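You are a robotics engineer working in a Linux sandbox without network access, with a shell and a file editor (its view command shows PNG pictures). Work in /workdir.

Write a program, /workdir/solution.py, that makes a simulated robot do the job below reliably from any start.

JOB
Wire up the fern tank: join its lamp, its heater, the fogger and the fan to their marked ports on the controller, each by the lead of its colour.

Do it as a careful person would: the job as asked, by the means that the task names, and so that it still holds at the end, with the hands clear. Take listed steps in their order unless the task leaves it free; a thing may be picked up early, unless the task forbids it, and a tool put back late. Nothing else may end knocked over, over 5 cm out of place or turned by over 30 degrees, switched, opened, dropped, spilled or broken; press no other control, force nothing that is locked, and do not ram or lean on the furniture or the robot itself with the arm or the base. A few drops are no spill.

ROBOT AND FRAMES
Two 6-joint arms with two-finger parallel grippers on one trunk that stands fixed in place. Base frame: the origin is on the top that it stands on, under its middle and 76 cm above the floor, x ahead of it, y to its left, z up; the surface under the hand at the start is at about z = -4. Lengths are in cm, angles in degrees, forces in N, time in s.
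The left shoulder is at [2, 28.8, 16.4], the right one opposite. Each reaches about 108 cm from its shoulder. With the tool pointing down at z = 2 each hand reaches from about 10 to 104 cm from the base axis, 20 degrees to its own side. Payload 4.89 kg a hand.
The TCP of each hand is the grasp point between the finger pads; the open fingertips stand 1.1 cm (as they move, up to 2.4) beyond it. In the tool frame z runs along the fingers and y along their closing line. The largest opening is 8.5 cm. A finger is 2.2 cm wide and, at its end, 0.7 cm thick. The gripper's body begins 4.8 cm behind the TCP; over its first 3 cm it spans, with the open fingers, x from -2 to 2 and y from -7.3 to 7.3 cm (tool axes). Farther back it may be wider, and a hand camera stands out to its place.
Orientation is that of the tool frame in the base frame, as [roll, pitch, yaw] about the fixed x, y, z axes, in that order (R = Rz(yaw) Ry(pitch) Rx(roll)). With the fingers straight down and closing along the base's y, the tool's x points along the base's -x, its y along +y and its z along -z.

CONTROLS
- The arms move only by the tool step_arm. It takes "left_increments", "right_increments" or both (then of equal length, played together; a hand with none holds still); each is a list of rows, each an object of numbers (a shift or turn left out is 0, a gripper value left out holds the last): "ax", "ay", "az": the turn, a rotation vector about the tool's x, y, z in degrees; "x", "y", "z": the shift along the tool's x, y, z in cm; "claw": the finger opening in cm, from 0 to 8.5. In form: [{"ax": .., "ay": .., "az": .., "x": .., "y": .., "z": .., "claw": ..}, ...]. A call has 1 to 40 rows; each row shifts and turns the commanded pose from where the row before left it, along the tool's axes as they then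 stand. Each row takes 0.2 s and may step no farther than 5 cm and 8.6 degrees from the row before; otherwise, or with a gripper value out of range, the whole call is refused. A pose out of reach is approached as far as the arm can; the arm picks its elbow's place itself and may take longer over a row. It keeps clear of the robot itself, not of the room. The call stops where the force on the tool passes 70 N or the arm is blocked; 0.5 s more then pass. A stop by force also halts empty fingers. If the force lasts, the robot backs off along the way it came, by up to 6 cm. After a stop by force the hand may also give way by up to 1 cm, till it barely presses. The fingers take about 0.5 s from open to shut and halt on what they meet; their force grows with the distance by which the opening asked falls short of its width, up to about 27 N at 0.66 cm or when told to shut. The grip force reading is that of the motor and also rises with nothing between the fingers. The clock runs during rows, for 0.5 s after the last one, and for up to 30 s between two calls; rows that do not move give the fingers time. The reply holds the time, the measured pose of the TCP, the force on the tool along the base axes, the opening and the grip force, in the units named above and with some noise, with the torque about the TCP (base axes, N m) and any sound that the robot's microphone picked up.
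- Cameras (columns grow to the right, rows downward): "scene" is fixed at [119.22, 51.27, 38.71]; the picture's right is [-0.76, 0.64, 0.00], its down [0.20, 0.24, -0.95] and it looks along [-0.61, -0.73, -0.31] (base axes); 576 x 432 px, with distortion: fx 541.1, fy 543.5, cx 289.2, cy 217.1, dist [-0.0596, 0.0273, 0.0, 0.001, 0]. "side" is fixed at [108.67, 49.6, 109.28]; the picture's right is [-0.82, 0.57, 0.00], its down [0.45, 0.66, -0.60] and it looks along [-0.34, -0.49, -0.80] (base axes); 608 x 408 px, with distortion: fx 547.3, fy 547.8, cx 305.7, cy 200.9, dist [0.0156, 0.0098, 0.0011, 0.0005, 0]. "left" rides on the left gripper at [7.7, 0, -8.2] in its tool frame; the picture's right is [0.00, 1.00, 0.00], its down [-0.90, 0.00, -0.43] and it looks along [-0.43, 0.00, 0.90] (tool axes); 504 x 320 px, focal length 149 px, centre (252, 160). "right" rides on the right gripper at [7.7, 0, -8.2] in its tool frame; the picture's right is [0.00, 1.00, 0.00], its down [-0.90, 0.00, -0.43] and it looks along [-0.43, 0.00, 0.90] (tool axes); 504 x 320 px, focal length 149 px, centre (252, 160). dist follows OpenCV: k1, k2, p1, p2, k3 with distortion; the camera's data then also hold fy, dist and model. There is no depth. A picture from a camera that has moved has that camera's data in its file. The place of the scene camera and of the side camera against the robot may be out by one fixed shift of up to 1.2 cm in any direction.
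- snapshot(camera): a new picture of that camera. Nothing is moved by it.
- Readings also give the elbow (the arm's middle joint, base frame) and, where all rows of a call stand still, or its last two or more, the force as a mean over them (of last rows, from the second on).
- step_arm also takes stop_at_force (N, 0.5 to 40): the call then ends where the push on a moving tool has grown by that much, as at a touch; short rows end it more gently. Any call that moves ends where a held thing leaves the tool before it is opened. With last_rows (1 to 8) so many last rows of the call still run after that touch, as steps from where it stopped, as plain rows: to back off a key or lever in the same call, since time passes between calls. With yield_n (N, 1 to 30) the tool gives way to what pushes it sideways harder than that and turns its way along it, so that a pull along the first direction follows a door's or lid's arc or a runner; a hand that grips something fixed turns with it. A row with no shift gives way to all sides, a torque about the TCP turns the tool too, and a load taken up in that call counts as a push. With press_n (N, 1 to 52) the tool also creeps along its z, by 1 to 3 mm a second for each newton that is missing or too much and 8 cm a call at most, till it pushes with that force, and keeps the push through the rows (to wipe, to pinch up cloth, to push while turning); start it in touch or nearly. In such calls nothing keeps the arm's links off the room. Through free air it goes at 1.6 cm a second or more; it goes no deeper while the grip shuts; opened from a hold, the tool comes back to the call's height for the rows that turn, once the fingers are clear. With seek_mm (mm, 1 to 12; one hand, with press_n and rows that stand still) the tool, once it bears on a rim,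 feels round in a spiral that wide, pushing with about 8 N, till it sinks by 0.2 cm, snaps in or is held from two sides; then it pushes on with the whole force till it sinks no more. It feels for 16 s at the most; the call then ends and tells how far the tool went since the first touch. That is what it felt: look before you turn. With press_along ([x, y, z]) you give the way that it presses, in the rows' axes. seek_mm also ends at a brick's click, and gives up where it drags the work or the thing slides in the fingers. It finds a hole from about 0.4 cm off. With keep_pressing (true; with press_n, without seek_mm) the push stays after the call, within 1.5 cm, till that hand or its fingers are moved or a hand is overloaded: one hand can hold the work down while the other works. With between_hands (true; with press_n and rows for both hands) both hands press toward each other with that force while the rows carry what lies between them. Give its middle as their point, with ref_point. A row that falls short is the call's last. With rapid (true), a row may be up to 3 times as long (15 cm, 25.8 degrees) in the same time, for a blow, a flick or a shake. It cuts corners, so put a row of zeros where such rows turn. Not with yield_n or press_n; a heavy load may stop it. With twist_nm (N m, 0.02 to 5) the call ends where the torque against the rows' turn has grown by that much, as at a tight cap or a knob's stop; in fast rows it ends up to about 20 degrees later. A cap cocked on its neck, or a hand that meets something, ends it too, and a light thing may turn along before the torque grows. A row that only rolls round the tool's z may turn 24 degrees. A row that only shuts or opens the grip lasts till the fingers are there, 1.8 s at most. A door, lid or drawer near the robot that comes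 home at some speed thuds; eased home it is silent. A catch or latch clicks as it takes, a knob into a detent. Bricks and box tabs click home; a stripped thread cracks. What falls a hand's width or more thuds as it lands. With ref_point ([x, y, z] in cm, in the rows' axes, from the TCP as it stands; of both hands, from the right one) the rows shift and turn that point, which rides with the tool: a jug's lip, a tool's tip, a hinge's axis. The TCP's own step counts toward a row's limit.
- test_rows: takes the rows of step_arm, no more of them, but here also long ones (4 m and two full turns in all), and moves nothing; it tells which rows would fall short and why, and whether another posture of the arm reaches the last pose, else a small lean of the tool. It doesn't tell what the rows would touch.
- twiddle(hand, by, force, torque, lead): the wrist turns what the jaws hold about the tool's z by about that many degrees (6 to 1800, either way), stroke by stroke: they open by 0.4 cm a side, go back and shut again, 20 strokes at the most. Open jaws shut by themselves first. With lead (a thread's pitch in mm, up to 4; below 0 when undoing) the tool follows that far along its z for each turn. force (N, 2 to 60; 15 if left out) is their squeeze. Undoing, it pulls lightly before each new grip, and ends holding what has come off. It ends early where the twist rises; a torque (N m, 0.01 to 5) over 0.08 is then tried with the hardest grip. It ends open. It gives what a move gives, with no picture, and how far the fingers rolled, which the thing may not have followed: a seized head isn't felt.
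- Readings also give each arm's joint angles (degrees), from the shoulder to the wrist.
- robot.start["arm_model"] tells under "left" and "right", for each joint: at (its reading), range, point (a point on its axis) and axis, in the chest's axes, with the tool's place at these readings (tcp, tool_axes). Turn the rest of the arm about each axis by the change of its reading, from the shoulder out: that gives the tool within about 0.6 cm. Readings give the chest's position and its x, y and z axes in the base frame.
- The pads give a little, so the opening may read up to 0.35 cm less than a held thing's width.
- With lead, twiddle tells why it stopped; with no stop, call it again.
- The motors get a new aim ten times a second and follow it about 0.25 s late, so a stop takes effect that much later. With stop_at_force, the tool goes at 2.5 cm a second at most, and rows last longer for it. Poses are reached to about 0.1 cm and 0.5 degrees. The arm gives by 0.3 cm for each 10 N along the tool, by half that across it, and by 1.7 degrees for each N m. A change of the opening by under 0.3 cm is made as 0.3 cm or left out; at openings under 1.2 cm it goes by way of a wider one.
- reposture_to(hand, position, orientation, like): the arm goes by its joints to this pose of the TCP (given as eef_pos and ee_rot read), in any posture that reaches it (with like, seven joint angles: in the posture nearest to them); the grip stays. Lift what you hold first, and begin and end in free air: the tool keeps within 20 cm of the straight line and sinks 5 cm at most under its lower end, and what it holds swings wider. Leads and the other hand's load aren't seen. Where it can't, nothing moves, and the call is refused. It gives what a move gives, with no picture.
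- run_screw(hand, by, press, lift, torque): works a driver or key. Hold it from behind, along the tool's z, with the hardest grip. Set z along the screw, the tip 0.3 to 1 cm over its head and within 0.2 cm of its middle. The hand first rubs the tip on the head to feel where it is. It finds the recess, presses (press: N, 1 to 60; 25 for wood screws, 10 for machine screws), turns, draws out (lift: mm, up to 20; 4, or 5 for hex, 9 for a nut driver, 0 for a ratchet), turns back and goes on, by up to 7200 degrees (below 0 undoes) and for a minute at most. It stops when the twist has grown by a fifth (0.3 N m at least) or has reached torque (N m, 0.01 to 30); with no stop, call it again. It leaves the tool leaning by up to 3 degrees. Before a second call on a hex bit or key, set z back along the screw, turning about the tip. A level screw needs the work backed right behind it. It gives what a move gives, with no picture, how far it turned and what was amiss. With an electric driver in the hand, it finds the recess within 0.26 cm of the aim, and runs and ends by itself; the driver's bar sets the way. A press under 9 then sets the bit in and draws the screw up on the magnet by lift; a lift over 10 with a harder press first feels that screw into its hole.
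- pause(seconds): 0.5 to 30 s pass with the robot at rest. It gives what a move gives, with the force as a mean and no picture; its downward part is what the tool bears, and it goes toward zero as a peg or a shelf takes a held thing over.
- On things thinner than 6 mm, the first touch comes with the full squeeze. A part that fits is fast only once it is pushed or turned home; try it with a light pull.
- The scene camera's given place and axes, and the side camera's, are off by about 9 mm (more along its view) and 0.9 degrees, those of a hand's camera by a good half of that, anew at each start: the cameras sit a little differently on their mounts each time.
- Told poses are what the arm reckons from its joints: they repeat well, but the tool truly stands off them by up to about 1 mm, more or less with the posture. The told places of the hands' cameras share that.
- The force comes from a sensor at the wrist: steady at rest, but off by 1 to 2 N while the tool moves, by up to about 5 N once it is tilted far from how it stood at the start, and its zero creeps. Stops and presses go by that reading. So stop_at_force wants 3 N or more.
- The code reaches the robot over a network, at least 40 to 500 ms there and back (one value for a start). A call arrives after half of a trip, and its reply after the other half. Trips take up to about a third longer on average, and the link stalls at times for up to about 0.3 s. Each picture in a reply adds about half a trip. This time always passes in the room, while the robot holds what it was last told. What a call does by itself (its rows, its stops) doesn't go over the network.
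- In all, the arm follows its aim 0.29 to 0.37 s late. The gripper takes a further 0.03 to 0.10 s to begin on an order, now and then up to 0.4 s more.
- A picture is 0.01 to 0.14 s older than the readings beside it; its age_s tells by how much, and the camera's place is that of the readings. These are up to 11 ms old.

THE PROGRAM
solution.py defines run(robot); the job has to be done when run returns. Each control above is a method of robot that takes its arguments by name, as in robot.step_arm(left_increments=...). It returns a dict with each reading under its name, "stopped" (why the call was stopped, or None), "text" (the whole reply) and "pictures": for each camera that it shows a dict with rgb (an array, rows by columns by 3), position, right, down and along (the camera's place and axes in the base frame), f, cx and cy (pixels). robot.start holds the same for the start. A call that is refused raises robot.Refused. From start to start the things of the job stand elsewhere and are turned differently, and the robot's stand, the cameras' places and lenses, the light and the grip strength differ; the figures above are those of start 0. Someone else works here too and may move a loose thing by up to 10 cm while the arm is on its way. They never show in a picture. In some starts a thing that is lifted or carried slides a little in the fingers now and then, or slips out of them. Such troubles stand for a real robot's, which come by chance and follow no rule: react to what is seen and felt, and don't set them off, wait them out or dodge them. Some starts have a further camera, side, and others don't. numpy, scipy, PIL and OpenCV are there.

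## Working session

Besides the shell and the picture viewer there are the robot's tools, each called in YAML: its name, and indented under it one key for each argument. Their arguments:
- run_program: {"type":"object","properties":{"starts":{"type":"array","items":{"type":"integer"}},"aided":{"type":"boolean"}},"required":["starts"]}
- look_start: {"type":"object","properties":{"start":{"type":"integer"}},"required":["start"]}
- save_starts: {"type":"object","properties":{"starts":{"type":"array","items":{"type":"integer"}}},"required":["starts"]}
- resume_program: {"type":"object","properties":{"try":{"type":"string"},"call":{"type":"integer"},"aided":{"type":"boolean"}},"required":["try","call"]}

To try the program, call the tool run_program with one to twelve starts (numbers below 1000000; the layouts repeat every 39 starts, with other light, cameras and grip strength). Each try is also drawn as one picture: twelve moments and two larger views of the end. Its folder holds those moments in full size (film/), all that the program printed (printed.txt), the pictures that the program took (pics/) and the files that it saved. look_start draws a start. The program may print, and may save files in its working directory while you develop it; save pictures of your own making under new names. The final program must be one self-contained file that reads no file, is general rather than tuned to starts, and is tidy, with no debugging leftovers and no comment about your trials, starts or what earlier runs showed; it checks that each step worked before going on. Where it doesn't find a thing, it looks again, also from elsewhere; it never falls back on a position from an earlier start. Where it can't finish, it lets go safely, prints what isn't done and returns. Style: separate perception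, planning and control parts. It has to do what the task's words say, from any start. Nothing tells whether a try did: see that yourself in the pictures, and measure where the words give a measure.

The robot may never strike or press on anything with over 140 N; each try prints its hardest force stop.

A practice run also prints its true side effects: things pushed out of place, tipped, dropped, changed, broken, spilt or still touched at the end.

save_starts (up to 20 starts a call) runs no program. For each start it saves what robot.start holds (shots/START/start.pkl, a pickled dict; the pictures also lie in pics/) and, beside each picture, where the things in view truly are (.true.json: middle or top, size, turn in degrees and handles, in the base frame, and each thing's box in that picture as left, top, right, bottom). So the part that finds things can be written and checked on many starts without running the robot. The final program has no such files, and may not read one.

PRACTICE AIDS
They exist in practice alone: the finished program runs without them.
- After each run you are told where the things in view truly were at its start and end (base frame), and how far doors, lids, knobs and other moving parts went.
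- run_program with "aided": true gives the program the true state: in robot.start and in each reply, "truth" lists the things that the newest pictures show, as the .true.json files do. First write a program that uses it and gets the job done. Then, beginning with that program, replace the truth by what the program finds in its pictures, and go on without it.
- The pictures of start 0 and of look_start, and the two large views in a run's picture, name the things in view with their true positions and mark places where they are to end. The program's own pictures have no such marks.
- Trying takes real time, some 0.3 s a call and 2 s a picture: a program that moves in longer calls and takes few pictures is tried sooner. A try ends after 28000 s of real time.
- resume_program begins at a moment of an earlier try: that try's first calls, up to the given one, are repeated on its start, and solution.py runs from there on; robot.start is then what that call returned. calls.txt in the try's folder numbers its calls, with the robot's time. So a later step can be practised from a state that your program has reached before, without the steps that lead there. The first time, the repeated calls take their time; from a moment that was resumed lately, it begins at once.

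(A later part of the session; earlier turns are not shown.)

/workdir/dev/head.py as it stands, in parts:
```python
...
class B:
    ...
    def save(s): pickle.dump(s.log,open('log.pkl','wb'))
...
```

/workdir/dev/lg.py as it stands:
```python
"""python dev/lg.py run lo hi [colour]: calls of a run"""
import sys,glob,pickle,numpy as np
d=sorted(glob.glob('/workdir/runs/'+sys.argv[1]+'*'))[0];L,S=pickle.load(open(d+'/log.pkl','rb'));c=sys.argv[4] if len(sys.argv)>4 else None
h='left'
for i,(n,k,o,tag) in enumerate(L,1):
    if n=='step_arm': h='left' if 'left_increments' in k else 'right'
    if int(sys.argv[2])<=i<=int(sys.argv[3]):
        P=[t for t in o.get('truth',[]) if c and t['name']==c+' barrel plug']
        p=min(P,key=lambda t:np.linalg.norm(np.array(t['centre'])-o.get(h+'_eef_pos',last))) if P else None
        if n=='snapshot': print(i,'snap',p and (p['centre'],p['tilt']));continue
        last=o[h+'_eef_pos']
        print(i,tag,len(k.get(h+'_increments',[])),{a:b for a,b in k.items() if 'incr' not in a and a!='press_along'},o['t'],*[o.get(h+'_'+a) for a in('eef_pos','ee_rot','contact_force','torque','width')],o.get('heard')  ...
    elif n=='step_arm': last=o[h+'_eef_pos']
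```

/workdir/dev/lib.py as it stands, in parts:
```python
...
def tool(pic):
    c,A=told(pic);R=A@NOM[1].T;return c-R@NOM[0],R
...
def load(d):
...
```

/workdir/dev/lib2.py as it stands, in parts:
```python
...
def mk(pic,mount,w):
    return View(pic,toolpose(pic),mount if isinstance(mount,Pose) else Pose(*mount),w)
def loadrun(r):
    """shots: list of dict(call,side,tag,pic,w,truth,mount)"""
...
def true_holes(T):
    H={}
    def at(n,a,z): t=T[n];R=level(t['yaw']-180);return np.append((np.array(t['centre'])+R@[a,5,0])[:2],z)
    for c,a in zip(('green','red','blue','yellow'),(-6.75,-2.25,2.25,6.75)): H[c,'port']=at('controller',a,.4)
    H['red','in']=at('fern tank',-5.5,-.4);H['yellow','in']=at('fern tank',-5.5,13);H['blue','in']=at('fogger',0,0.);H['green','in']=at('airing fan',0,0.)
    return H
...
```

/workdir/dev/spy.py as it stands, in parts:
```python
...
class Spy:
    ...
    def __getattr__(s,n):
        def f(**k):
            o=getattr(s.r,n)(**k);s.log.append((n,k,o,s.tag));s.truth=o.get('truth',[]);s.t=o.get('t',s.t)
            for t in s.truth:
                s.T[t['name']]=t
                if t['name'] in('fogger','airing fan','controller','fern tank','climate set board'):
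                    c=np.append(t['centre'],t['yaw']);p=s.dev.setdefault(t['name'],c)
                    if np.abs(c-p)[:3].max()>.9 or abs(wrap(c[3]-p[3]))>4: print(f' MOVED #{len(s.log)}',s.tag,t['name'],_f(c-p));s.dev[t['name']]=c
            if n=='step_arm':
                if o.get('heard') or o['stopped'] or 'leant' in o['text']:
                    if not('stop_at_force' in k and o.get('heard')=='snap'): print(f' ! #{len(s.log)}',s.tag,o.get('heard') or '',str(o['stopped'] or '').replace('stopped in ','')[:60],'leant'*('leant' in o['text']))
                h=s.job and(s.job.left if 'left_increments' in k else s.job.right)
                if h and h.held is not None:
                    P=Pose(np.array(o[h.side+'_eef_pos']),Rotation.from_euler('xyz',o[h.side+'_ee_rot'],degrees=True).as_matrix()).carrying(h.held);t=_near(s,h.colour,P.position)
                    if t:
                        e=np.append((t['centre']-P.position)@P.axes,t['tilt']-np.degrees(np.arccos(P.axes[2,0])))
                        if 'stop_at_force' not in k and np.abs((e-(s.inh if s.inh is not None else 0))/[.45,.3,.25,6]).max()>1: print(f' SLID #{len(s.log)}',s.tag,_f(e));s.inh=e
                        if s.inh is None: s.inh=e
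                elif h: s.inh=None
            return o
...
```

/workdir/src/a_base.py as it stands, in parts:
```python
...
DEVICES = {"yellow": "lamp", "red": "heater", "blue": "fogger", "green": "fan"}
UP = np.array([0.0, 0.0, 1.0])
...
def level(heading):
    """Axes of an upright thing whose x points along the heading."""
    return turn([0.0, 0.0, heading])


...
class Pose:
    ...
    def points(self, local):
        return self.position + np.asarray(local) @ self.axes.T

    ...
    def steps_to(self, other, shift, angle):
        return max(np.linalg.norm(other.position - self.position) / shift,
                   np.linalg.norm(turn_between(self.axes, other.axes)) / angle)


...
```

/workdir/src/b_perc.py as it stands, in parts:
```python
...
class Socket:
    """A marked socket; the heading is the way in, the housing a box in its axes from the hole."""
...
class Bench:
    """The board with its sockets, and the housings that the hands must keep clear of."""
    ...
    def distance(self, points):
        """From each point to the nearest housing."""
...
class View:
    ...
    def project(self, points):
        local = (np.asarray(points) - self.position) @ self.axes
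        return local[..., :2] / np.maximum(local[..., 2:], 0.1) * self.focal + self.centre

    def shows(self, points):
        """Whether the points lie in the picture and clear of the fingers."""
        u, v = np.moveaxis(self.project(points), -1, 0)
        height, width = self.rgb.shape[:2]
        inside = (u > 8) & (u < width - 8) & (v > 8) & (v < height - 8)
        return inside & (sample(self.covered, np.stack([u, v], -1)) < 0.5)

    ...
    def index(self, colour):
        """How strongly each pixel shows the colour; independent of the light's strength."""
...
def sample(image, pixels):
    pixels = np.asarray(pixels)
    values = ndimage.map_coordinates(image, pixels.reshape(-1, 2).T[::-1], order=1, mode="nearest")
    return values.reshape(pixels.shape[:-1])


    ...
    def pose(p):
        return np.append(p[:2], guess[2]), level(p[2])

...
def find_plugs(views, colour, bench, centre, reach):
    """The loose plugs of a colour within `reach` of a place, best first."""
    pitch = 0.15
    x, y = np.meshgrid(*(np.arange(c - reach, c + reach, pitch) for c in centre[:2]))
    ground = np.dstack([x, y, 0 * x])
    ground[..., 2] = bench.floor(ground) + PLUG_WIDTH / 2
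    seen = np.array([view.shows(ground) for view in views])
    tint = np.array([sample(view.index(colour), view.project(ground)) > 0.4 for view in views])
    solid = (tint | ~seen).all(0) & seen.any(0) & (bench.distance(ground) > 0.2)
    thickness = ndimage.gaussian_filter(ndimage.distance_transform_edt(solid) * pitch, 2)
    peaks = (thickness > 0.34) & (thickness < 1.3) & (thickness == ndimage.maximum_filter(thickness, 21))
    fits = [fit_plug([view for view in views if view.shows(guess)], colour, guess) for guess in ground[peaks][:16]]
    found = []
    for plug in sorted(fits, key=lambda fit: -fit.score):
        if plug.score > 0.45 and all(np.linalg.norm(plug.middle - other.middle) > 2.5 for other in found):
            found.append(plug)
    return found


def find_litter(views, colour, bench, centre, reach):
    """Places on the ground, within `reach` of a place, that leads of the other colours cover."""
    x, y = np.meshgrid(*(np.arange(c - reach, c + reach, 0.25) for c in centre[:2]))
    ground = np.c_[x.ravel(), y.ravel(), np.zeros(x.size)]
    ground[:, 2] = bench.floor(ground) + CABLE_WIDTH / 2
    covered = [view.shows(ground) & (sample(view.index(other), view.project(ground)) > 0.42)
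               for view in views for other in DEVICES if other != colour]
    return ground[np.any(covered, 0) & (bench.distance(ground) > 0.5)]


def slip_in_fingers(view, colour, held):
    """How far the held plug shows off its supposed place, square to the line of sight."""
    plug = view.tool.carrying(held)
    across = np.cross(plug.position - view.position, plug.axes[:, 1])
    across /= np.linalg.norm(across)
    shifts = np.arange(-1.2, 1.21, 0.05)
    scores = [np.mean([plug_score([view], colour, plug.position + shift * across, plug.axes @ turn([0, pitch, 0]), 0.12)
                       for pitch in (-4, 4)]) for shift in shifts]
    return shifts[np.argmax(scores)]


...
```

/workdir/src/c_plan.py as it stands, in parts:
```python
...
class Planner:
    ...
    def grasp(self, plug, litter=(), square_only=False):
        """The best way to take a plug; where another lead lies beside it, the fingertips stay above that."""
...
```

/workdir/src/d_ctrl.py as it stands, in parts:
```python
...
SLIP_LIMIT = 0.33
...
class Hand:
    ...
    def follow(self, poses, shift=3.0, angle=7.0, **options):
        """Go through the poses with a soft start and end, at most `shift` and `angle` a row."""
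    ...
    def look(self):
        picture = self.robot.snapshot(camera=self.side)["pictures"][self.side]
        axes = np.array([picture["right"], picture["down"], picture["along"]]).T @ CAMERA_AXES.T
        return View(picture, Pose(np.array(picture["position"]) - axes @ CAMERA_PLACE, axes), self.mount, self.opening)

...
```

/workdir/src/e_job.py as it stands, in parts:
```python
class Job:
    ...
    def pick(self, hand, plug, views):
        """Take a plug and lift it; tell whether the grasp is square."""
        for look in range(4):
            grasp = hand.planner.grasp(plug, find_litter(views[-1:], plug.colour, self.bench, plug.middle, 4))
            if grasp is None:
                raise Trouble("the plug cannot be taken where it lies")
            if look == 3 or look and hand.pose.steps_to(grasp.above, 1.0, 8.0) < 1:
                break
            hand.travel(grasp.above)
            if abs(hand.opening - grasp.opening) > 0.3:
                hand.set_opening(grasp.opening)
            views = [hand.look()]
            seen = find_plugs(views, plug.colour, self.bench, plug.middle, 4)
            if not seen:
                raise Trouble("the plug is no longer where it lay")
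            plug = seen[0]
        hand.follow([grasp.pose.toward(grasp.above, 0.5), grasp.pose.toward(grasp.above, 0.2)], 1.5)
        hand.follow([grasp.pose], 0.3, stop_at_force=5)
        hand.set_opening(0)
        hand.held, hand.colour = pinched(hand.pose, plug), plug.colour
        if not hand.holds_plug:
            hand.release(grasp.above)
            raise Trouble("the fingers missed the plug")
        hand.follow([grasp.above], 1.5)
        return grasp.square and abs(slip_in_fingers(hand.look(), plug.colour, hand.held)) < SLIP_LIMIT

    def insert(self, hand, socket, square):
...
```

```bash
cd /workdir; cat runs/023_start15/notes.txt; echo; sed -n 3,9p runs/023_start11/notes.txt; python dev/lg.py 023_start15 198 213 blue
```

```text
#19 29s sighted left 7.7,-0.5,-8.6 -0.0,0.3,0.5 ports -0.0,0.0,0.0
#44 87s sighted right 7.0,-0.0,-6.9 0.6,-0.0,-1.0 ports -0.0,-0.1,0.0
#48 93s found red 20.0,14.7 1 sc 0.75 ('0.0,0.1,0.1', 90)
#56 106s held True 0.2,0.0,2.4 1.31 -0.2,0.0,0.1,0.5
#64 124s in heater ('-1.5,-0.1,0.1', 89)
#68 128s found yellow 20.1,7.8 4 sc 0.68 ('0.0,0.1,0.1', 90)
#75 142s held False 0.4,0.0,2.7 1.31 -0.3,0.0,0.0,0.0
#81 152s laid 22.0,9.0,-2.3
#85 158s found yellow 22.0,9.0 -7 sc 0.67 ('-0.0,0.1,0.1', 90)
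#92 170s held True 0.2,-0.0,2.3 1.31 -0.1,-0.0,0.0,1.5
#101 191s in lamp ('-1.7,-0.1,0.0', 91)
#109 210s found yellow -17.7,8.4 -162 sc 0.62 ('0.0,0.1,0.1', 90)
#117 223s held True 0.3,0.0,2.4 1.31 -0.1,-0.1,0.0,1.5
#125 240s in controller's lamp port ('-1.3,0.1,-0.1', 90)
#129 246s found red -24.9,14.5 -168 sc 0.72 ('-0.0,0.1,0.1', 90)
#137 260s held True 0.2,0.0,2.3 1.29 -0.1,0.0,-0.0,-0.2
#145 277s in controller's heater port ('-1.3,0.0,-0.0', 90)
#149 283s found green -36.2,10.8 -179 sc 0.83 ('-0.1,0.0,0.1', 90)
#157 296s held True 0.2,-0.0,2.3 1.29 -0.2,-0.0,0.0,0.5
#166 318s laid -42.1,13.0,-2.3
#170 324s found green -11.8,12.8 -50 sc 0.83 ('0.0,-0.0,0.1', 90)
#177 334s held True 0.2,0.0,2.3 1.31 0.1,0.0,0.1,-0.4
#185 350s in controller's fan port ('-1.4,0.0,-0.0', 90)
#189 356s found blue -36.1,4.0 -179 sc 0.85 ('-0.2,-0.0,0.1', 90)
#198 372s held False 0.3,-0.0,2.6 1.31 -0.2,-0.0,-0.0,2.8
#207 394s laid -32.0,9.0,-2.3
#211 398s found blue -33.4,7.8 -46 sc 0.86 ('0.1,0.0,0.1', 87)
#218 409s held False 0.2,-0.0,2.3 1.31 0.0,0.0,0.1,-5.2
#224 420s laid -33.3,7.0,-2.3
#228 425s found blue -33.3,6.8 -48 sc 0.86 ('0.0,0.1,0.1', 87)
#235 436s held False 0.2,0.0,2.3 1.31 0.1,0.1,0.1,-2.2
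#241 446s laid -33.3,7.0,-2.3
#245 451s found blue -33.3,6.9 -51 sc 0.87 ('0.0,-0.0,0.1', 88)
#252 462s held True 0.2,0.0,2.3 1.31 0.1,0.0,0.0,-3.6
#260 479s in fogger ('-1.3,0.1,0.1', 88)
#264 483s found blue -12.7,10.6 -62 sc 0.86 ('0.0,0.0,0.1', 90)
#272 495s held True 0.3,-0.0,2.3 1.31 -0.0,0.1,0.0,-0.0
#280 511s in controller's fogger port ('-1.3,0.0,-0.0', 89)
#284 517s found green -43.0,13.5 -143 sc 0.81 ('0.0,0.1,0.1', 90)
#292 530s held True 0.2,-0.0,2.3 1.29 -0.1,-0.0,-0.0,4.4
#300 546s in fan ('-1.2,0.0,-0.1', 92)

#48 100s found red 20.2,14.5 1 sc 0.73 ('-0.2,0.1,0.1', 90)
#56 114s held True 0.2,0.0,2.3 1.32 -0.2,-0.0,0.1,0.2
#64 133s in heater ('-1.5,-0.2,-0.0', 89)
#68 138s found yellow 20.3,7.6 1 sc 0.64 ('-0.2,0.1,-0.0', 90)
#75 153s held False 0.4,-0.0,2.7 1.32 -0.3,0.0,-0.0,0.0
#81 163s laid 22.0,9.0,-2.3
#85 171s found yellow 21.9,8.9 4 sc 0.63 ('-0.2,0.1,0.1', 90)
198 pick 6 {} 372.0 [35.88, -14.43, 4.39] [168.7, 29.6, 7.9] [-0.5, 0.3, -1.3] [-0.06, -0.02, 0.05] 1.31    ([35.2, -15.0, 2.0], 90)
199  9 {} 374.6 [29.71, -9.03, 10.02] [180.0, 29.9, -3.4] [-0.3, -0.4, -1.8] [0.06, 0.03, 0.0] 1.31    ([28.9, -9.0, 7.6], 90)
200  19 {} 379.3 [25.28, -1.06, 33.01] [180.0, 29.9, -3.3] [0.4, 0.1, -2.2] [0.01, 0.15, 0.03] 1.31    ([24.4, -1.0, 30.6], 90)
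201  12 {} 382.6 [29.55, 2.62, 13.98] [-179.9, 30.1, 66.4] [-2.0, 0.7, 0.0] [-0.08, -0.25, 0.17] 1.31    ([29.2, 1.9, 11.6], 90)
202 lay_down 11 {} 385.7 [39.76, -8.96, 6.99] [179.9, 15.1, 76.3] [-0.9, -0.4, 1.1] [0.1, -0.14, 0.04] 1.31    ([39.7, -9.2, 4.5], 75)
203 snap ([39.7, -9.2, 4.5], 75)
204 lay_down 5 {} 388.1 [39.85, -10.09, 2.65] [179.8, 27.4, 76.2] [-2.0, 0.1, 1.1] [0.08, -0.25, 0.15] 1.31    ([39.7, -10.8, 0.2], 87)
205 lay_down 7 {'stop_at_force': 5} 390.4 [39.93, -10.08, 0.17] [180.0, 26.9, 76.8] [-1.1, 0.2, 2.1] [0.07, -0.23, 0.12] 1.31    ([39.8, -10.8, -2.2], 87)
206 lay_down 1 {} 391.6 [39.92, -10.08, 0.16] [180.0, 26.9, 76.8] [-1.3, 0.0, 1.6] [0.1, -0.19, 0.11] 2.81    ([39.7, -10.7, -1.7], 69)
207 lay_down 6 {} 393.8 [39.92, -10.03, 5.0] [-179.8, 27.6, 76.4] [-1.7, 0.0, -0.1] [-0.01, -0.21, 0.11] 2.81    ([38.3, -12.1, -2.3], 87)
208 find 5 {} 395.8 [44.65, -11.35, 8.07] [-179.8, 11.9, 86.2] [-0.7, 0.3, -0.2] [-0.05, -0.11, 0.02] 2.81    ([38.3, -12.1, -2.3], 87)
209 snap ([38.3, -12.1, -2.3], 87)
210 find 6 {} 398.3 [34.66, -10.64, 7.93] [179.9, 12.0, 86.7] [-0.3, -0.6, 0.9] [0.12, -0.05, 0.01] 2.81    ([38.3, -12.1, -2.3], 87)
211 snap ([38.3, -12.1, -2.3], 87)
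212 pick 9 {} 401.6 [37.65, -11.29, 4.28] [-180.0, 29.9, 130.3] [-2.0, -0.5, 2.1] [0.16, -0.14, 0.15] 2.81    ([38.3, -12.1, -2.3], 87)
213 snap ([38.3, -12.1, -2.3], 87)
```

```bash
cd /workdir; cat > dev/c.py <<'E'
"""python dev/c.py run cols scale call... : montage of the snapshots of these calls (lo:hi allowed)"""
import sys,glob,pickle
from PIL import Image,ImageDraw
import numpy as np
d=sorted(glob.glob('/workdir/runs/'+sys.argv[1]+'*'))[0];cols=int(sys.argv[2]);k=float(sys.argv[3]);L,S=pickle.load(open(d+'/log.pkl','rb'));I=[]
for a in sys.argv[4:]:
    if a[0]=='f':
        f=glob.glob(d+'/film/%02d_*'%int(a[1:]))[0];I.append((Image.open(f).convert('RGB'),f.split('/')[-1]));continue
    lo,hi=map(int,(a+':'+a).split(':')[:2])
    for i in range(lo,min(hi,len(L))+1):
        n,kw,o,tag=L[i-1]
        if n=='snapshot': I.append((Image.fromarray(np.asarray(o['pictures'][kw['camera']]['rgb'])[...,:3].astype('u1')),f'{i} {tag}'))
I=[(i.resize((int(i.width*k),int(i.height*k)),Image.BICUBIC),t) for i,t in I]
w=max(i.width for i,_ in I);h=max(i.height for i,_ in I);M=Image.new('RGB',(w*min(cols,len(I)),h*((len(I)+cols-1)//cols)))
for n,(i,t) in enumerate(I):
    ImageDraw.Draw(i).text((3,3),t,fill='white',stroke_width=1,stroke_fill='black');M.paste(i,((n%cols)*w,(n//cols)*h))
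M.save('/workdir/dev/z.png')
E
python dev/c.py 023_start15 3 1 69:72 203 209 213 232 249
```

```text
(no output)
```

View /workdir/dev/z.png

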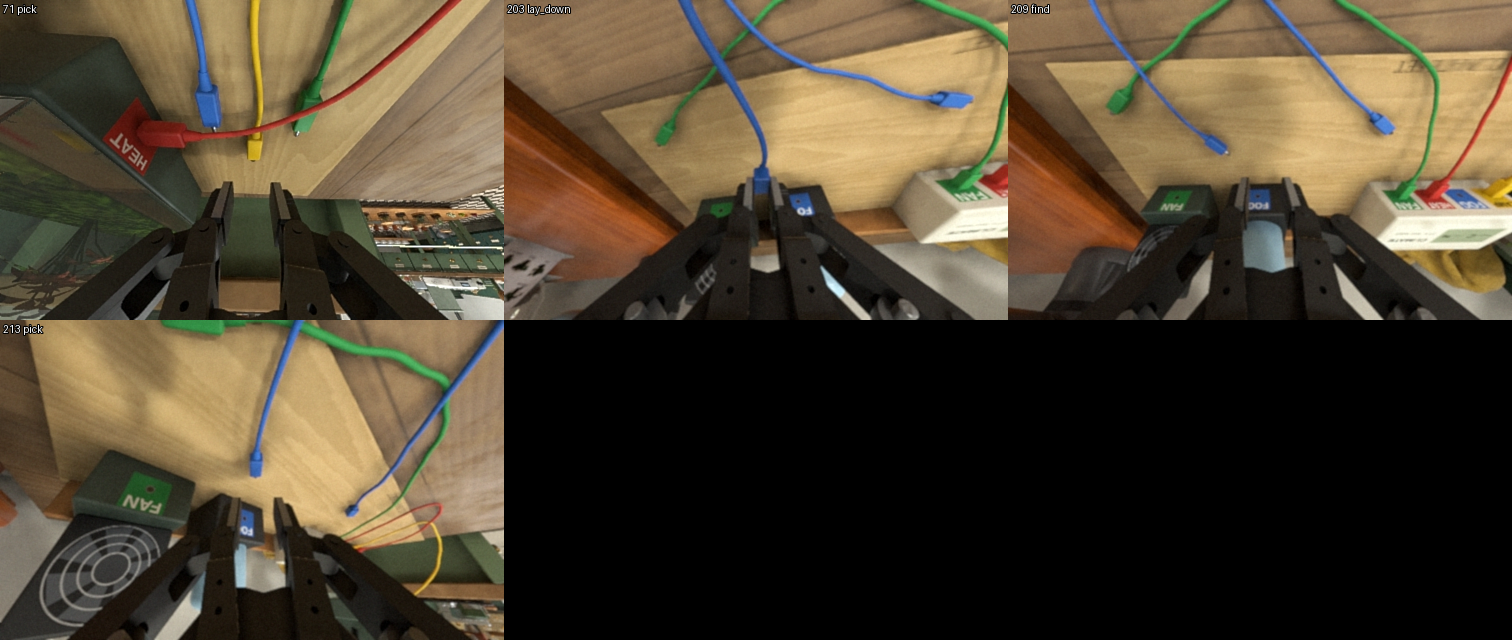

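```bash
cd /workdir; python - <<'E'
p='src/b_perc.py';s=open(p).read()
a=s.index("    covered = [view.shows(ground) & (sample(view.index(other)");b=s.index("def slip_in_fingers")
s=s[:a]+'''    seen = np.array([view.shows(ground) for view in views])
    tint = np.array([[sample(ndimage.maximum_filter(view.index(other), 3), view.project(ground)) > 0.42 for view in views]
                     for other in DEVICES if other != colour])
    return ground[(tint | ~seen).all(1).any(0) & seen.any(0) & (bench.distance(ground) > 0.5)]


'''+s[b:]
open(p,'w').write(s)
p='src/e_job.py';s=open(p).read()
s=s.replace("find_litter(views[-1:], plug.colour","find_litter(views, plug.colour")
s=s.replace('''            views = [hand.look()]
            seen = find_plugs(views, plug.colour''','''            views = [*views, hand.look()]
            seen = find_plugs(views[-1:], plug.colour''')
s=s.replace('''        hand.follow([grasp.above], 1.5)
        return grasp.square and abs(slip_in_fingers(hand.look(), plug.colour, hand.held)) < SLIP_LIMIT
''','''        square = grasp.square and hand.pose.steps_to(grasp.pose, 0.3, 5.0) < 1
        hand.follow([grasp.above], 1.5)
        return square
''')
open(p,'w').write(s)
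p='dev/spy.py';s=open(p).read()
s=s.replace("t['tilt']-np.degrees(np.arccos(P.axes[2,0])))","abs(t['tilt']-90)-abs(np.degrees(np.arcsin(P.axes[2,0]))))")
s=s.replace("if 'stop_at_force' not in k and np.abs","if 'stop_at_force' not in k and o[h.side+'_width']<2 and np.abs")
open(p,'w').write(s)
E
dev/mk
cat > dev/crowd.py <<'E'
exec(open('/workdir/dev/lib2.py').read())
for r in sys.argv[1:]:
    S,T=loadrun(r);H=true_holes(T);B=Bench({c:[Socket(c,H[c,'port'],-90),Socket(c,H[c,'in'],-90)] for c in DEVICES});out=[];V=[]
    for i,e in enumerate(S):
        if e['mount'] is None: continue
        v=mk(e['pic'],e['mount'],e['w'])
        if e['tag']=='find': V=(V if S[i-1]['tag']=='find' else [])+[v]
        if e['tag']=='pick' and S[i-1]['tag']=='find':
            c=v.tool.points([.25,0,2.3])-4.5*UP;t=min([t for t in e['truth'] if 'barrel' in t['name']],key=lambda t:np.linalg.norm(t['centre']-c));col=t['name'].split()[0]
            p=find_plugs([v],col,B,np.array(t['centre']),4)[0];lit=find_litter(V+[v],col,B,p.middle,4)
            b=np.abs((lit-p.middle)@level(p.heading)-[-.3,0,0]);out.append(f"{e['call']}{col[0]}:{np.sum((b[:,0]<1.3)&(b[:,1]<2))}")
    print(r,*out)
E
python dev/crowd.py 021_start15 022_start15 022_start1 023_start15 023_start0 023_start2 023_start11
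```

```text
021_start15 51g:0 74b:0 97r:0 120y:0 147y:0 170r:0
022_start15 51r:0 74y:0 102y:23
022_start1 51r:0 74y:0 102y:7 125r:0 148g:0 169g:0 192b:0 224b:0 247g:0
023_start15 51r:0 71y:0 87y:0 112y:0 132r:0 152g:0 172g:0 192b:0 213b:0 230b:0 247b:0 267b:0 287g:0
023_start0 47r:0 67y:0 83y:0 108y:0 128r:0 148g:0 168g:0 188b:0 207b:0 227b:0 247g:0
023_start2 47r:0 67y:0 83y:0 108y:0 128r:0 148g:0 168g:0 188b:0 207b:0 227b:0 247g:0
023_start11 51r:0 71y:0 87y:0 112y:6 132r:0 152g:0 172g:0 192b:0 211b:0 231b:0 251g:0
```

```bash
cd /workdir; python dev/lg.py 021_start15 146 153 yellow | cut -c1-200; python dev/c.py 021_start15 3 1 147:153
```

```text
146 pick 1 {} 258.3 [53.52, -10.39, 4.23] [180.0, 29.8, 10.8] [-0.5, 0.5, -1.4] [-0.08, 0.01, 0.07] 2.83    ([52.7, -10.6, -2.3], 90)
147 snap ([52.7, -10.6, -2.3], 90)
148 pick 5 {} 260.6 [53.43, -10.35, 0.65] [-179.9, 30.4, 14.3] [0.3, 0.0, -0.8] [-0.01, 0.07, 0.03] 2.83    ([52.7, -10.6, -2.3], 90)
149 pick 6 {'stop_at_force': 5} 262.8 [53.4, -10.34, -0.26] [-179.9, 29.9, 14.2] [-0.4, 0.3, -1.0] [-0.05, -0.02, 0.06] 2.83    ([52.7, -10.6, -2.3], 90)
150 snap ([52.7, -10.6, -2.3], 90)
151 pick 1 {} 268.3 [53.6, -10.23, 0.11] [180.0, 30.0, 13.8] [1.1, 3.9, 10.0] [-0.04, 0.08, 0.0] 1.31    ([51.8, -10.6, -2.3], 90)
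152 pick 5 {} 270.2 [53.16, -10.39, 3.9] [-180.0, 29.9, 13.9] [0.0, 0.3, -1.3] [-0.06, 0.05, 0.03] 1.31    ([51.3, -10.8, 1.5], 90)
153 snap ([51.3, -10.8, 1.5], 90)
```

View /workdir/dev/z.png

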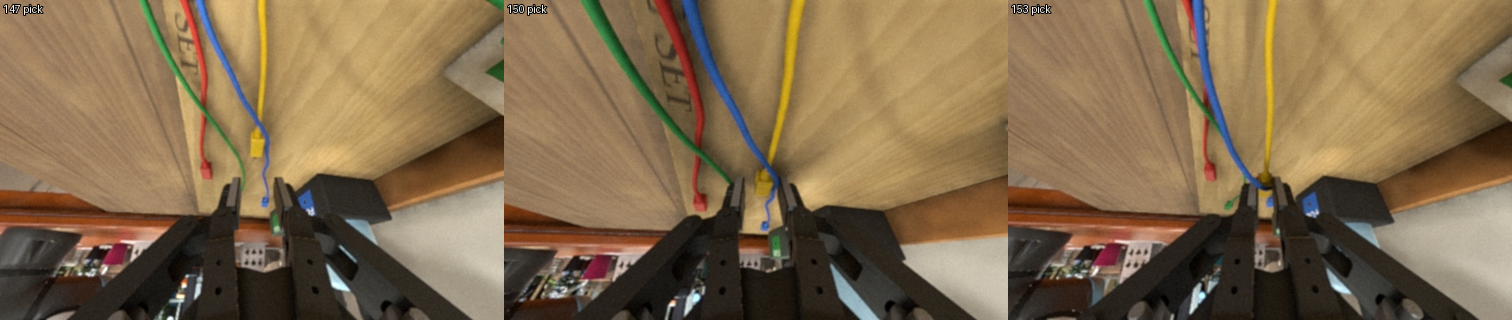

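run_program:
  starts: [3,12,26,5,6,16]
  aided: true

```text
start 3: the program ran to its end; ended at 492 s after 287 calls; force stops 0; side effects: none; picture: runs/024_start3/film.png
truly, at the start (base frame, cm): blue lead middle [60.9, -17.7, -2.7]; blue barrel plug middle [87.0, -17.3, -2.3], turned 81.0 degrees; blue barrel plug middle [34.8, -18.1, -2.3], turned -78.0 degrees; yellow lead middle [64.9, -14.2, -2.7]; yellow barrel plug middle [90.9, -13.8, -2.3], turned 85.0 degrees; yellow barrel plug middle [38.8, -14.6, -2.3], turned -78.0 degrees; green lead middle [60.8, -10.9, -2.7]; green barrel plug middle [86.9, -10.5, -2.3], turned 89.0 degrees; green barrel plug middle [34.7, -11.3, -2.3], turned -80.0 degrees; red lead middle [64.7, -7.4, -2.7]; red barrel plug middle [90.8, -7.0, -2.3], turned 87.0 degrees; red barrel plug middle [38.7, -7.8, -2.3], turned -75.0 degrees; fogger middle [43.0, -27.2, 6.0], turned -179.0 degrees; airing fan middle [30.5, -27.4, 3.9], turned -179.0 degrees; climate set board middle [62.9, -18.9, -1.2], turned -179.0 degrees; controller middle [71.0, -26.7, 0.5], turned -179.0 degrees
truly, at the end (base frame, cm): blue lead middle [57.6, -8.8, -1.6]; blue barrel plug middle [73.2, -20.4, 0.4], turned -179.0 degrees; blue barrel plug middle [43.3, -20.8, 0.0], turned 180.0 degrees; yellow lead middle [84.4, -8.0, 2.9]; yellow barrel plug middle [88.0, -20.0, 13.4], turned -4.0 degrees; yellow barrel plug middle [77.7, -20.3, 0.4], turned 36.0 degrees; green lead middle [47.0, -10.2, -1.8]; green barrel plug middle [64.2, -20.5, 0.4], turned -162.0 degrees; green barrel plug middle [30.5, -21.1, 0.0], turned 78.0 degrees; red lead middle [76.8, -7.3, -1.9]; red barrel plug middle [88.0, -20.0, -0.4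], turned -6.0 degrees; red barrel plug middle [68.7, -20.5, 0.4], turned 25.0 degrees; dial middle [120.0, -41.0, 16.8], turned to 0.0 degrees (shut 0.0, open 355.0); fern tank middle [93.6, -26.4, 6.5], turned -179.0 degrees; kitchen timer middle [120.0, -41.0, 13.7], turned -180.0 degrees; yellow t-shirt middle [87.9, -46.0, -0.8], its own corners (two of the hem, then the upper outer ends) [[87.5, -38.1, -3.9], [88.3, -45.3, -3.9], [78.1, -50.9, -3.9], [95.6, -40.5, -3.9]], the middle of its top edge [85.7, -54.4, -3.5], 20% lying open
truly, parts that move: dial turns from 0 (shut) to 355 (open) degrees: 0 at the start, 0 to 0 on the way, 0 at the end
yellow lead: the plug needs a better grasp
 ODD #203 350s found blue -33.2,7.8 -37 sc 0.87 ('0.0,-0.1,0.1', 84)
 ! #215 insert  row 12 (left hand): the force on the tool changed by as much 
 ! #217 insert  row 13 (left hand): the force on the tool changed by as much 
 ! #219 insert  row 16 (left hand): the force on the tool changed by as much 
 MOVED #220 insert fogger 0.3,1.5,0.0,358.0
 MOVED #221 insert fogger 0.0,-1.4,0.0,-1.0
 ! #221 insert  row 15 (left hand): the force on the tool changed by as much 
 ! #223 insert  row 13 (left hand): the force on the tool changed by as much 
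blue lead: the plug does not go into the fogger
end 491.9 s 287 calls; filled 8

start 12: the program ran to its end; ended at 459 s after 276 calls; force stops 0; side effects: none; picture: runs/024_start12/film.png
truly, at the start (base frame, cm): blue lead middle [61.2, -22.8, -2.7]; blue barrel plug middle [87.2, -22.2, -2.3], turned 82.0 degrees; blue barrel plug middle [35.1, -23.4, -2.3], turned -77.0 degrees; yellow lead middle [65.1, -19.2, -2.7]; yellow barrel plug middle [91.2, -18.7, -2.3], turned 85.0 degrees; yellow barrel plug middle [39.0, -19.9, -2.3], turned -77.0 degrees; green lead middle [61.0, -15.9, -2.7]; green barrel plug middle [87.1, -15.4, -2.3], turned 89.0 degrees; green barrel plug middle [34.9, -16.6, -2.3], turned -80.0 degrees; red lead middle [64.9, -12.5, -2.7]; red barrel plug middle [91.0, -11.9, -2.3], turned 87.0 degrees; red barrel plug middle [38.9, -13.1, -2.3], turned -74.0 degrees; fogger middle [43.4, -32.4, 6.0], turned -179.0 degrees; airing fan middle [30.9, -32.7, 3.9], turned -179.0 degrees; climate set board middle [63.2, -23.9, -1.2], turned -179.0 degrees; controller middle [71.4, -31.7, 0.5], turned -179.0 degrees
truly, at the end (base frame, cm): blue lead middle [57.5, -14.2, -1.5]; blue barrel plug middle [73.5, -25.5, 0.4], turned -179.0 degrees; blue barrel plug middle [43.2, -26.2, 0.0], turned -179.0 degrees; yellow lead middle [83.6, -13.1, 2.6]; yellow barrel plug middle [88.2, -24.7, 13.3], turned -21.0 degrees; yellow barrel plug middle [78.0, -25.3, 0.4], turned -131.0 degrees; green lead middle [47.5, -15.3, -1.8]; green barrel plug middle [64.5, -25.7, 0.4], turned -129.0 degrees; green barrel plug middle [30.7, -26.5, 0.0], turned 67.0 degrees; red lead middle [76.8, -12.3, -1.9]; red barrel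 plug middle [88.2, -24.8, -0.4], turned -136.0 degrees; red barrel plug middle [69.0, -25.6, 0.4], turned 79.0 degrees; fern tank middle [93.8, -31.1, 6.5], turned -179.0 degrees; dial middle [120.0, -46.0, 16.8], turned to 0.0 degrees (shut 0.0, open 355.0); kitchen timer middle [120.0, -46.0, 13.7], turned -180.0 degrees; yellow t-shirt middle [88.0, -51.0, -0.8], its own corners (two of the hem, then the upper outer ends) [[87.5, -43.1, -3.9], [88.3, -50.3, -3.9], [78.1, -55.9, -3.9], [95.6, -45.5, -3.9]], the middle of its top edge [85.7, -59.3, -3.5], 20% lying open
truly, parts that move: dial turns from 0 (shut) to 355 (open) degrees: 0 at the start, 0 to 0 on the way, 0 at the end
yellow lead: the plug needs a better grasp
yellow lead: the plug has slid in the fingers
end 458.6 s 276 calls; filled 8

start 26: the program ran to its end; ended at 585 s after 256 calls; force stops 0; side effects: none; picture: runs/024_start26/film.png
truly, at the start (base frame, cm): blue lead middle [61.2, -22.5, -2.7]; blue barrel plug middle [87.2, -22.2, -2.3], turned 81.0 degrees; blue barrel plug middle [35.1, -22.7, -2.3], turned -78.0 degrees; yellow lead middle [65.2, -19.0, -2.7]; yellow barrel plug middle [91.2, -18.8, -2.3], turned 84.0 degrees; yellow barrel plug middle [39.1, -19.2, -2.3], turned -78.0 degrees; green lead middle [61.1, -15.6, -2.7]; green barrel plug middle [87.2, -15.4, -2.3], turned 88.0 degrees; green barrel plug middle [35.0, -15.9, -2.3], turned -80.0 degrees; red lead middle [65.1, -12.2, -2.7]; red barrel plug middle [91.1, -12.0, -2.3], turned 87.0 degrees; red barrel plug middle [39.0, -12.4, -2.3], turned -75.0 degrees; airing fan middle [30.7, -31.9, 3.9], turned -180.0 degrees; fogger middle [43.2, -31.8, 6.0], turned -180.0 degrees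; climate set board middle [63.2, -23.6, -1.2], turned -180.0 degrees
truly, at the end (base frame, cm): blue lead middle [57.8, -13.7, -1.6]; blue barrel plug middle [73.5, -25.3, 0.4], turned -180.0 degrees; blue barrel plug middle [43.2, -25.5, 0.0], turned -180.0 degrees; yellow lead middle [84.3, -12.9, 2.8]; yellow barrel plug middle [88.1, -24.8, 13.4], turned -8.0 degrees; yellow barrel plug middle [78.0, -25.2, 0.4], turned 122.0 degrees; green lead middle [47.2, -14.9, -1.8]; green barrel plug middle [64.5, -25.3, 0.4], turned -125.0 degrees; green barrel plug middle [30.7, -25.6, 0.0], turned 42.0 degrees; red lead middle [76.8, -12.2, -1.9]; red barrel plug middle [88.1, -24.8, -0.4], turned -28.0 degrees; red barrel plug middle [69.0, -25.3, 0.4], turned 29.0 degrees; fern tank middle [93.7, -31.2, 6.5], turned -179.0 degrees; dial middle [120.0, -46.0, 16.8], turned to 0.0 degrees (shut 0.0, open 355.0); kitchen timer middle [120.0, -46.0, 13.7], turned -180.0 degrees; yellow t-shirt middle [87.9, -51.0, -0.8], its own corners (two of the hem, then the upper outer ends) [[87.5, -43.1, -3.9], [88.3, -50.3, -3.9], [78.1, -55.9, -3.9], [95.6, -45.5, -3.9]], the middle of its top edge [85.7, -59.4, -3.5], 20% lying open
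truly, parts that move: dial turns from 0 (shut) to 355 (open) degrees: 0 at the start, 0 to 0 on the way, 0 at the end
 SLID #98 pick 0.5,0.0,0.0,-0.0
yellow lead: the plug needs a better grasp
end 585.2 s 256 calls; filled 8

start 5: the program ran to its end; ended at 480 s after 268 calls; force stops 0; side effects: none; picture: runs/024_start5/film.png
truly, at the start (base frame, cm): blue lead middle [66.4, -16.0, -2.7]; blue barrel plug middle [92.5, -17.0, -2.3], turned 78.0 degrees; blue barrel plug middle [40.4, -15.1, -2.3], turned -81.0 degrees; yellow lead middle [70.6, -12.7, -2.7]; yellow barrel plug middle [96.6, -13.7, -2.3], turned 82.0 degrees; yellow barrel plug middle [44.5, -11.8, -2.3], turned -81.0 degrees; green lead middle [66.7, -9.2, -2.7]; green barrel plug middle [92.7, -10.2, -2.3], turned 85.0 degrees; green barrel plug middle [40.6, -8.3, -2.3], turned -83.0 degrees; red lead middle [70.8, -6.0, -2.7]; red barrel plug middle [96.8, -6.9, -2.3], turned 84.0 degrees; red barrel plug middle [44.7, -5.0, -2.3], turned -78.0 degrees; fogger middle [48.1, -24.6, 6.0], turned 178.0 degrees; airing fan middle [35.6, -24.1, 3.9], turned 178.0 degrees; climate set board middle [68.4, -17.3, -1.2], turned 178.0 degrees; controller middle [76.1, -25.6, 0.5], turned 178.0 degrees
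truly, at the end (base frame, cm): blue lead middle [63.1, -7.2, -1.5]; blue barrel plug middle [78.6, -19.4, 0.4], turned 178.0 degrees; blue barrel plug middle [48.3, -18.4, 0.1], turned 178.0 degrees; yellow lead middle [90.0, -7.5, 3.0]; yellow barrel plug middle [93.2, -19.7, 13.4], turned -4.0 degrees; yellow barrel plug middle [83.1, -19.6, 0.4], turned 174.0 degrees; green lead middle [53.3, -7.8, -1.8]; green barrel plug middle [69.6, -19.1, 0.4], turned -127.0 degrees; green barrel plug middle [35.8, -18.0, 0.0], turned 57.0 degrees; red lead middle [82.4, -6.6, -1.8]; red barrel plug middle [93.2, -19.7, -0.4], turned -3.0 degrees; red barrel plug middle [74.1, -19.3, 0.4], turned 28.0 degrees; fern tank middle [98.5, -26.3, 6.5], turned 178.0 degrees; dial middle [125.0, -41.0, 16.8], turned to 0.0 degrees (shut 0.0, open 355.0); kitchen timer middle [125.0, -41.0, 13.7], turned -180.0 degrees; yellow t-shirt middle [92.9, -46.0, -0.8], its own corners (two of the hem, then the upper outer ends) [[92.5, -38.1, -3.9], [93.3, -45.3, -3.9], [83.1, -50.9, -3.9], [100.6, -40.5, -3.9]], the middle of its top edge [90.7, -54.4, -3.5], 20% lying open
truly, parts that move: kitchen scale tare button slides from 0 (shut) to 2 (open) mm: -0 at the start, -0 to -0 on the way, -0 at the end; dial turns from 0 (shut) to 355 (open) degrees: 0 at the start, 0 to 0 on the way, 0 at the end
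yellow lead: the plug needs a better grasp
yellow lead: the plug needs a better grasp
end 480.2 s 268 calls; filled 8

start 6: the program ran to its end; ended at 197 s after 121 calls; force stops 0; side effects: none; picture: runs/024_start6/film.png
truly, at the start (base frame, cm): blue lead middle [67.1, -17.9, -2.7]; blue barrel plug middle [93.1, -18.3, -2.3], turned 79.0 degrees; blue barrel plug middle [41.0, -17.6, -2.3], turned -79.0 degrees; yellow lead middle [71.1, -14.5, -2.7]; yellow barrel plug middle [97.2, -14.9, -2.3], turned 83.0 degrees; yellow barrel plug middle [45.0, -14.2, -2.3], turned -79.0 degrees; green lead middle [67.1, -11.1, -2.7]; green barrel plug middle [93.2, -11.5, -2.3], turned 87.0 degrees; green barrel plug middle [41.1, -10.8, -2.3], turned -82.0 degrees; red lead middle [71.2, -7.8, -2.7]; red barrel plug middle [97.3, -8.1, -2.3], turned 85.0 degrees; red barrel plug middle [45.1, -7.4, -2.3], turned -76.0 degrees; airing fan middle [36.4, -26.7, 3.9], turned 179.0 degrees; fogger middle [48.9, -26.9, 6.0], turned 179.0 degrees; climate set board middle [69.0, -19.1, -1.2], turned 179.0 degrees
truly, at the end (base frame, cm): blue lead middle [67.1, -17.9, -2.7]; blue barrel plug middle [93.1, -18.3, -2.3], turned 68.0 degrees; blue barrel plug middle [41.0, -17.6, -2.3], turned -74.0 degrees; yellow lead middle [83.6, -11.1, 2.2]; yellow barrel plug middle [94.1, -20.6, 13.4], turned -2.0 degrees; yellow barrel plug middle [61.2, -11.3, -2.2], turned -85.0 degrees; green lead middle [67.1, -11.0, -2.7]; green barrel plug middle [93.2, -11.5, -2.3], turned 46.0 degrees; green barrel plug middle [41.1, -10.8, -2.3], turned -98.0 degrees; red lead middle [76.5, -10.0, -2.1]; red barrel plug middle [94.0, -20.8, -0.4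], turned 1.0 degrees; red barrel plug middle [51.3, -7.4, -2.3], turned -93.0 degrees; climate set board middle [69.0, -19.2, -1.2], turned 179.0 degrees; controller middle [76.9, -27.3, 0.5], turned 179.0 degrees; fogger middle [48.9, -26.9, 6.0], turned 179.0 degrees; airing fan middle [36.4, -26.7, 3.9], turned 179.0 degrees
truly, parts that move: kitchen scale tare button slides from 0 (shut) to 2 (open) mm: -0 at the start, -0 to -0 on the way, -0 at the end
yellow lead: the right arm fell short
 ODD #87 155s found yellow 10.2,-8.5 105 sc 0.51 ('8.1,-9.1,15.7', 94)
yellow lead: the plug cannot be taken where it lies
 ! #108 pick  row 6 (right hand): the force on the tool changed by as much 
yellow lead: the fingers missed the plug
yellow lead: a place is out of reach
yellow lead: a place is out of reach
yellow lead: a place is out of reach
yellow lead: a place is out of reach
yellow lead: a place is out of reach
^^^^^^^^^^^^^^^^^^^^^^^^^^^^^^
  File "solution.py", line 873, in connect
    self.handle(hand, socket.colour, near, lambda square: self.insert(hand, socket, square))
    ~~~~~~~~~~~^^^^^^^^^^^^^^^^^^^^^^^^^^^^^^^^^^^^^^^^^^^^^^^^^^^^^^^^^^^^^^^^^^^^^^^^^^^^^
  File "solution.py", line 899, in handle
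    raise Trouble(f"gave up on the {colour} lead")
<run_path>.Trouble: gave up on the yellow lead

end 197.2 s 121 calls; filled 2

start 16: the program ran to its end; ended at 478 s after 264 calls; force stops 0; side effects: none; picture: runs/024_start16/film.png
truly, at the start (base frame, cm): blue lead middle [67.1, -18.1, -2.7]; blue barrel plug middle [93.2, -18.4, -2.3], turned 80.0 degrees; blue barrel plug middle [41.1, -17.9, -2.3], turned -79.0 degrees; yellow lead middle [71.2, -14.7, -2.7]; yellow barrel plug middle [97.2, -15.0, -2.3], turned 83.0 degrees; yellow barrel plug middle [45.1, -14.5, -2.3], turned -79.0 degrees; green lead middle [67.2, -11.3, -2.7]; green barrel plug middle [93.3, -11.6, -2.3], turned 87.0 degrees; green barrel plug middle [41.1, -11.1, -2.3], turned -81.0 degrees; red lead middle [71.2, -8.0, -2.7]; red barrel plug middle [97.3, -8.2, -2.3], turned 86.0 degrees; red barrel plug middle [45.1, -7.7, -2.3], turned -76.0 degrees; airing fan middle [36.5, -27.0, 3.9], turned 179.0 degrees; fogger middle [49.0, -27.2, 6.0], turned 179.0 degrees; plant guide card middle [-12.1, -23.3, 6.8], turned 82.0 degrees
truly, at the end (base frame, cm): blue lead middle [64.6, -9.5, -1.4]; blue barrel plug middle [49.1, -21.0, 0.0], turned 180.0 degrees; blue barrel plug middle [79.2, -21.2, 0.4], turned 180.0 degrees; yellow lead middle [90.6, -9.0, 3.0]; yellow barrel plug middle [94.1, -21.1, 13.4], turned -2.0 degrees; yellow barrel plug middle [83.7, -21.2, 0.4], turned 177.0 degrees; green lead middle [53.5, -10.3, -1.8]; green barrel plug middle [70.2, -21.1, 0.4], turned -166.0 degrees; green barrel plug middle [36.5, -20.9, 0.0], turned 123.0 degrees; red lead middle [83.0, -8.3, -1.8]; red barrel plug middle [94.1, -21.1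, -0.4], turned -1.0 degrees; red barrel plug middle [74.7, -21.2, 0.4], turned 25.0 degrees; fern tank middle [99.5, -27.6, 6.5], turned 180.0 degrees; dial middle [125.0, -41.0, 16.8], turned to 0.0 degrees (shut 0.0, open 355.0); kitchen timer middle [125.0, -41.0, 13.7], turned -180.0 degrees; yellow t-shirt middle [93.0, -46.0, -0.8], its own corners (two of the hem, then the upper outer ends) [[92.5, -38.1, -3.9], [93.3, -45.3, -3.9], [83.1, -50.9, -3.9], [100.6, -40.5, -3.9]], the middle of its top edge [90.7, -54.3, -3.5], 20% lying open
truly, parts that move: kitchen scale tare button slides from 0 (shut) to 2 (open) mm: -0 at the start, -0 to -0 on the way, -0 at the end; dial turns from 0 (shut) to 355 (open) degrees: 0 at the start, 0 to 0 on the way, 0 at the end
yellow lead: the plug needs a better grasp
 SLID #194 lay_down 0.0,-0.1,-0.0,3.5
 ODD #229 410s found blue -36.4,5.8 -68 sc 0.86 ('-0.0,0.2,0.1', 84)
end 477.4 s 264 calls; filled 8
```

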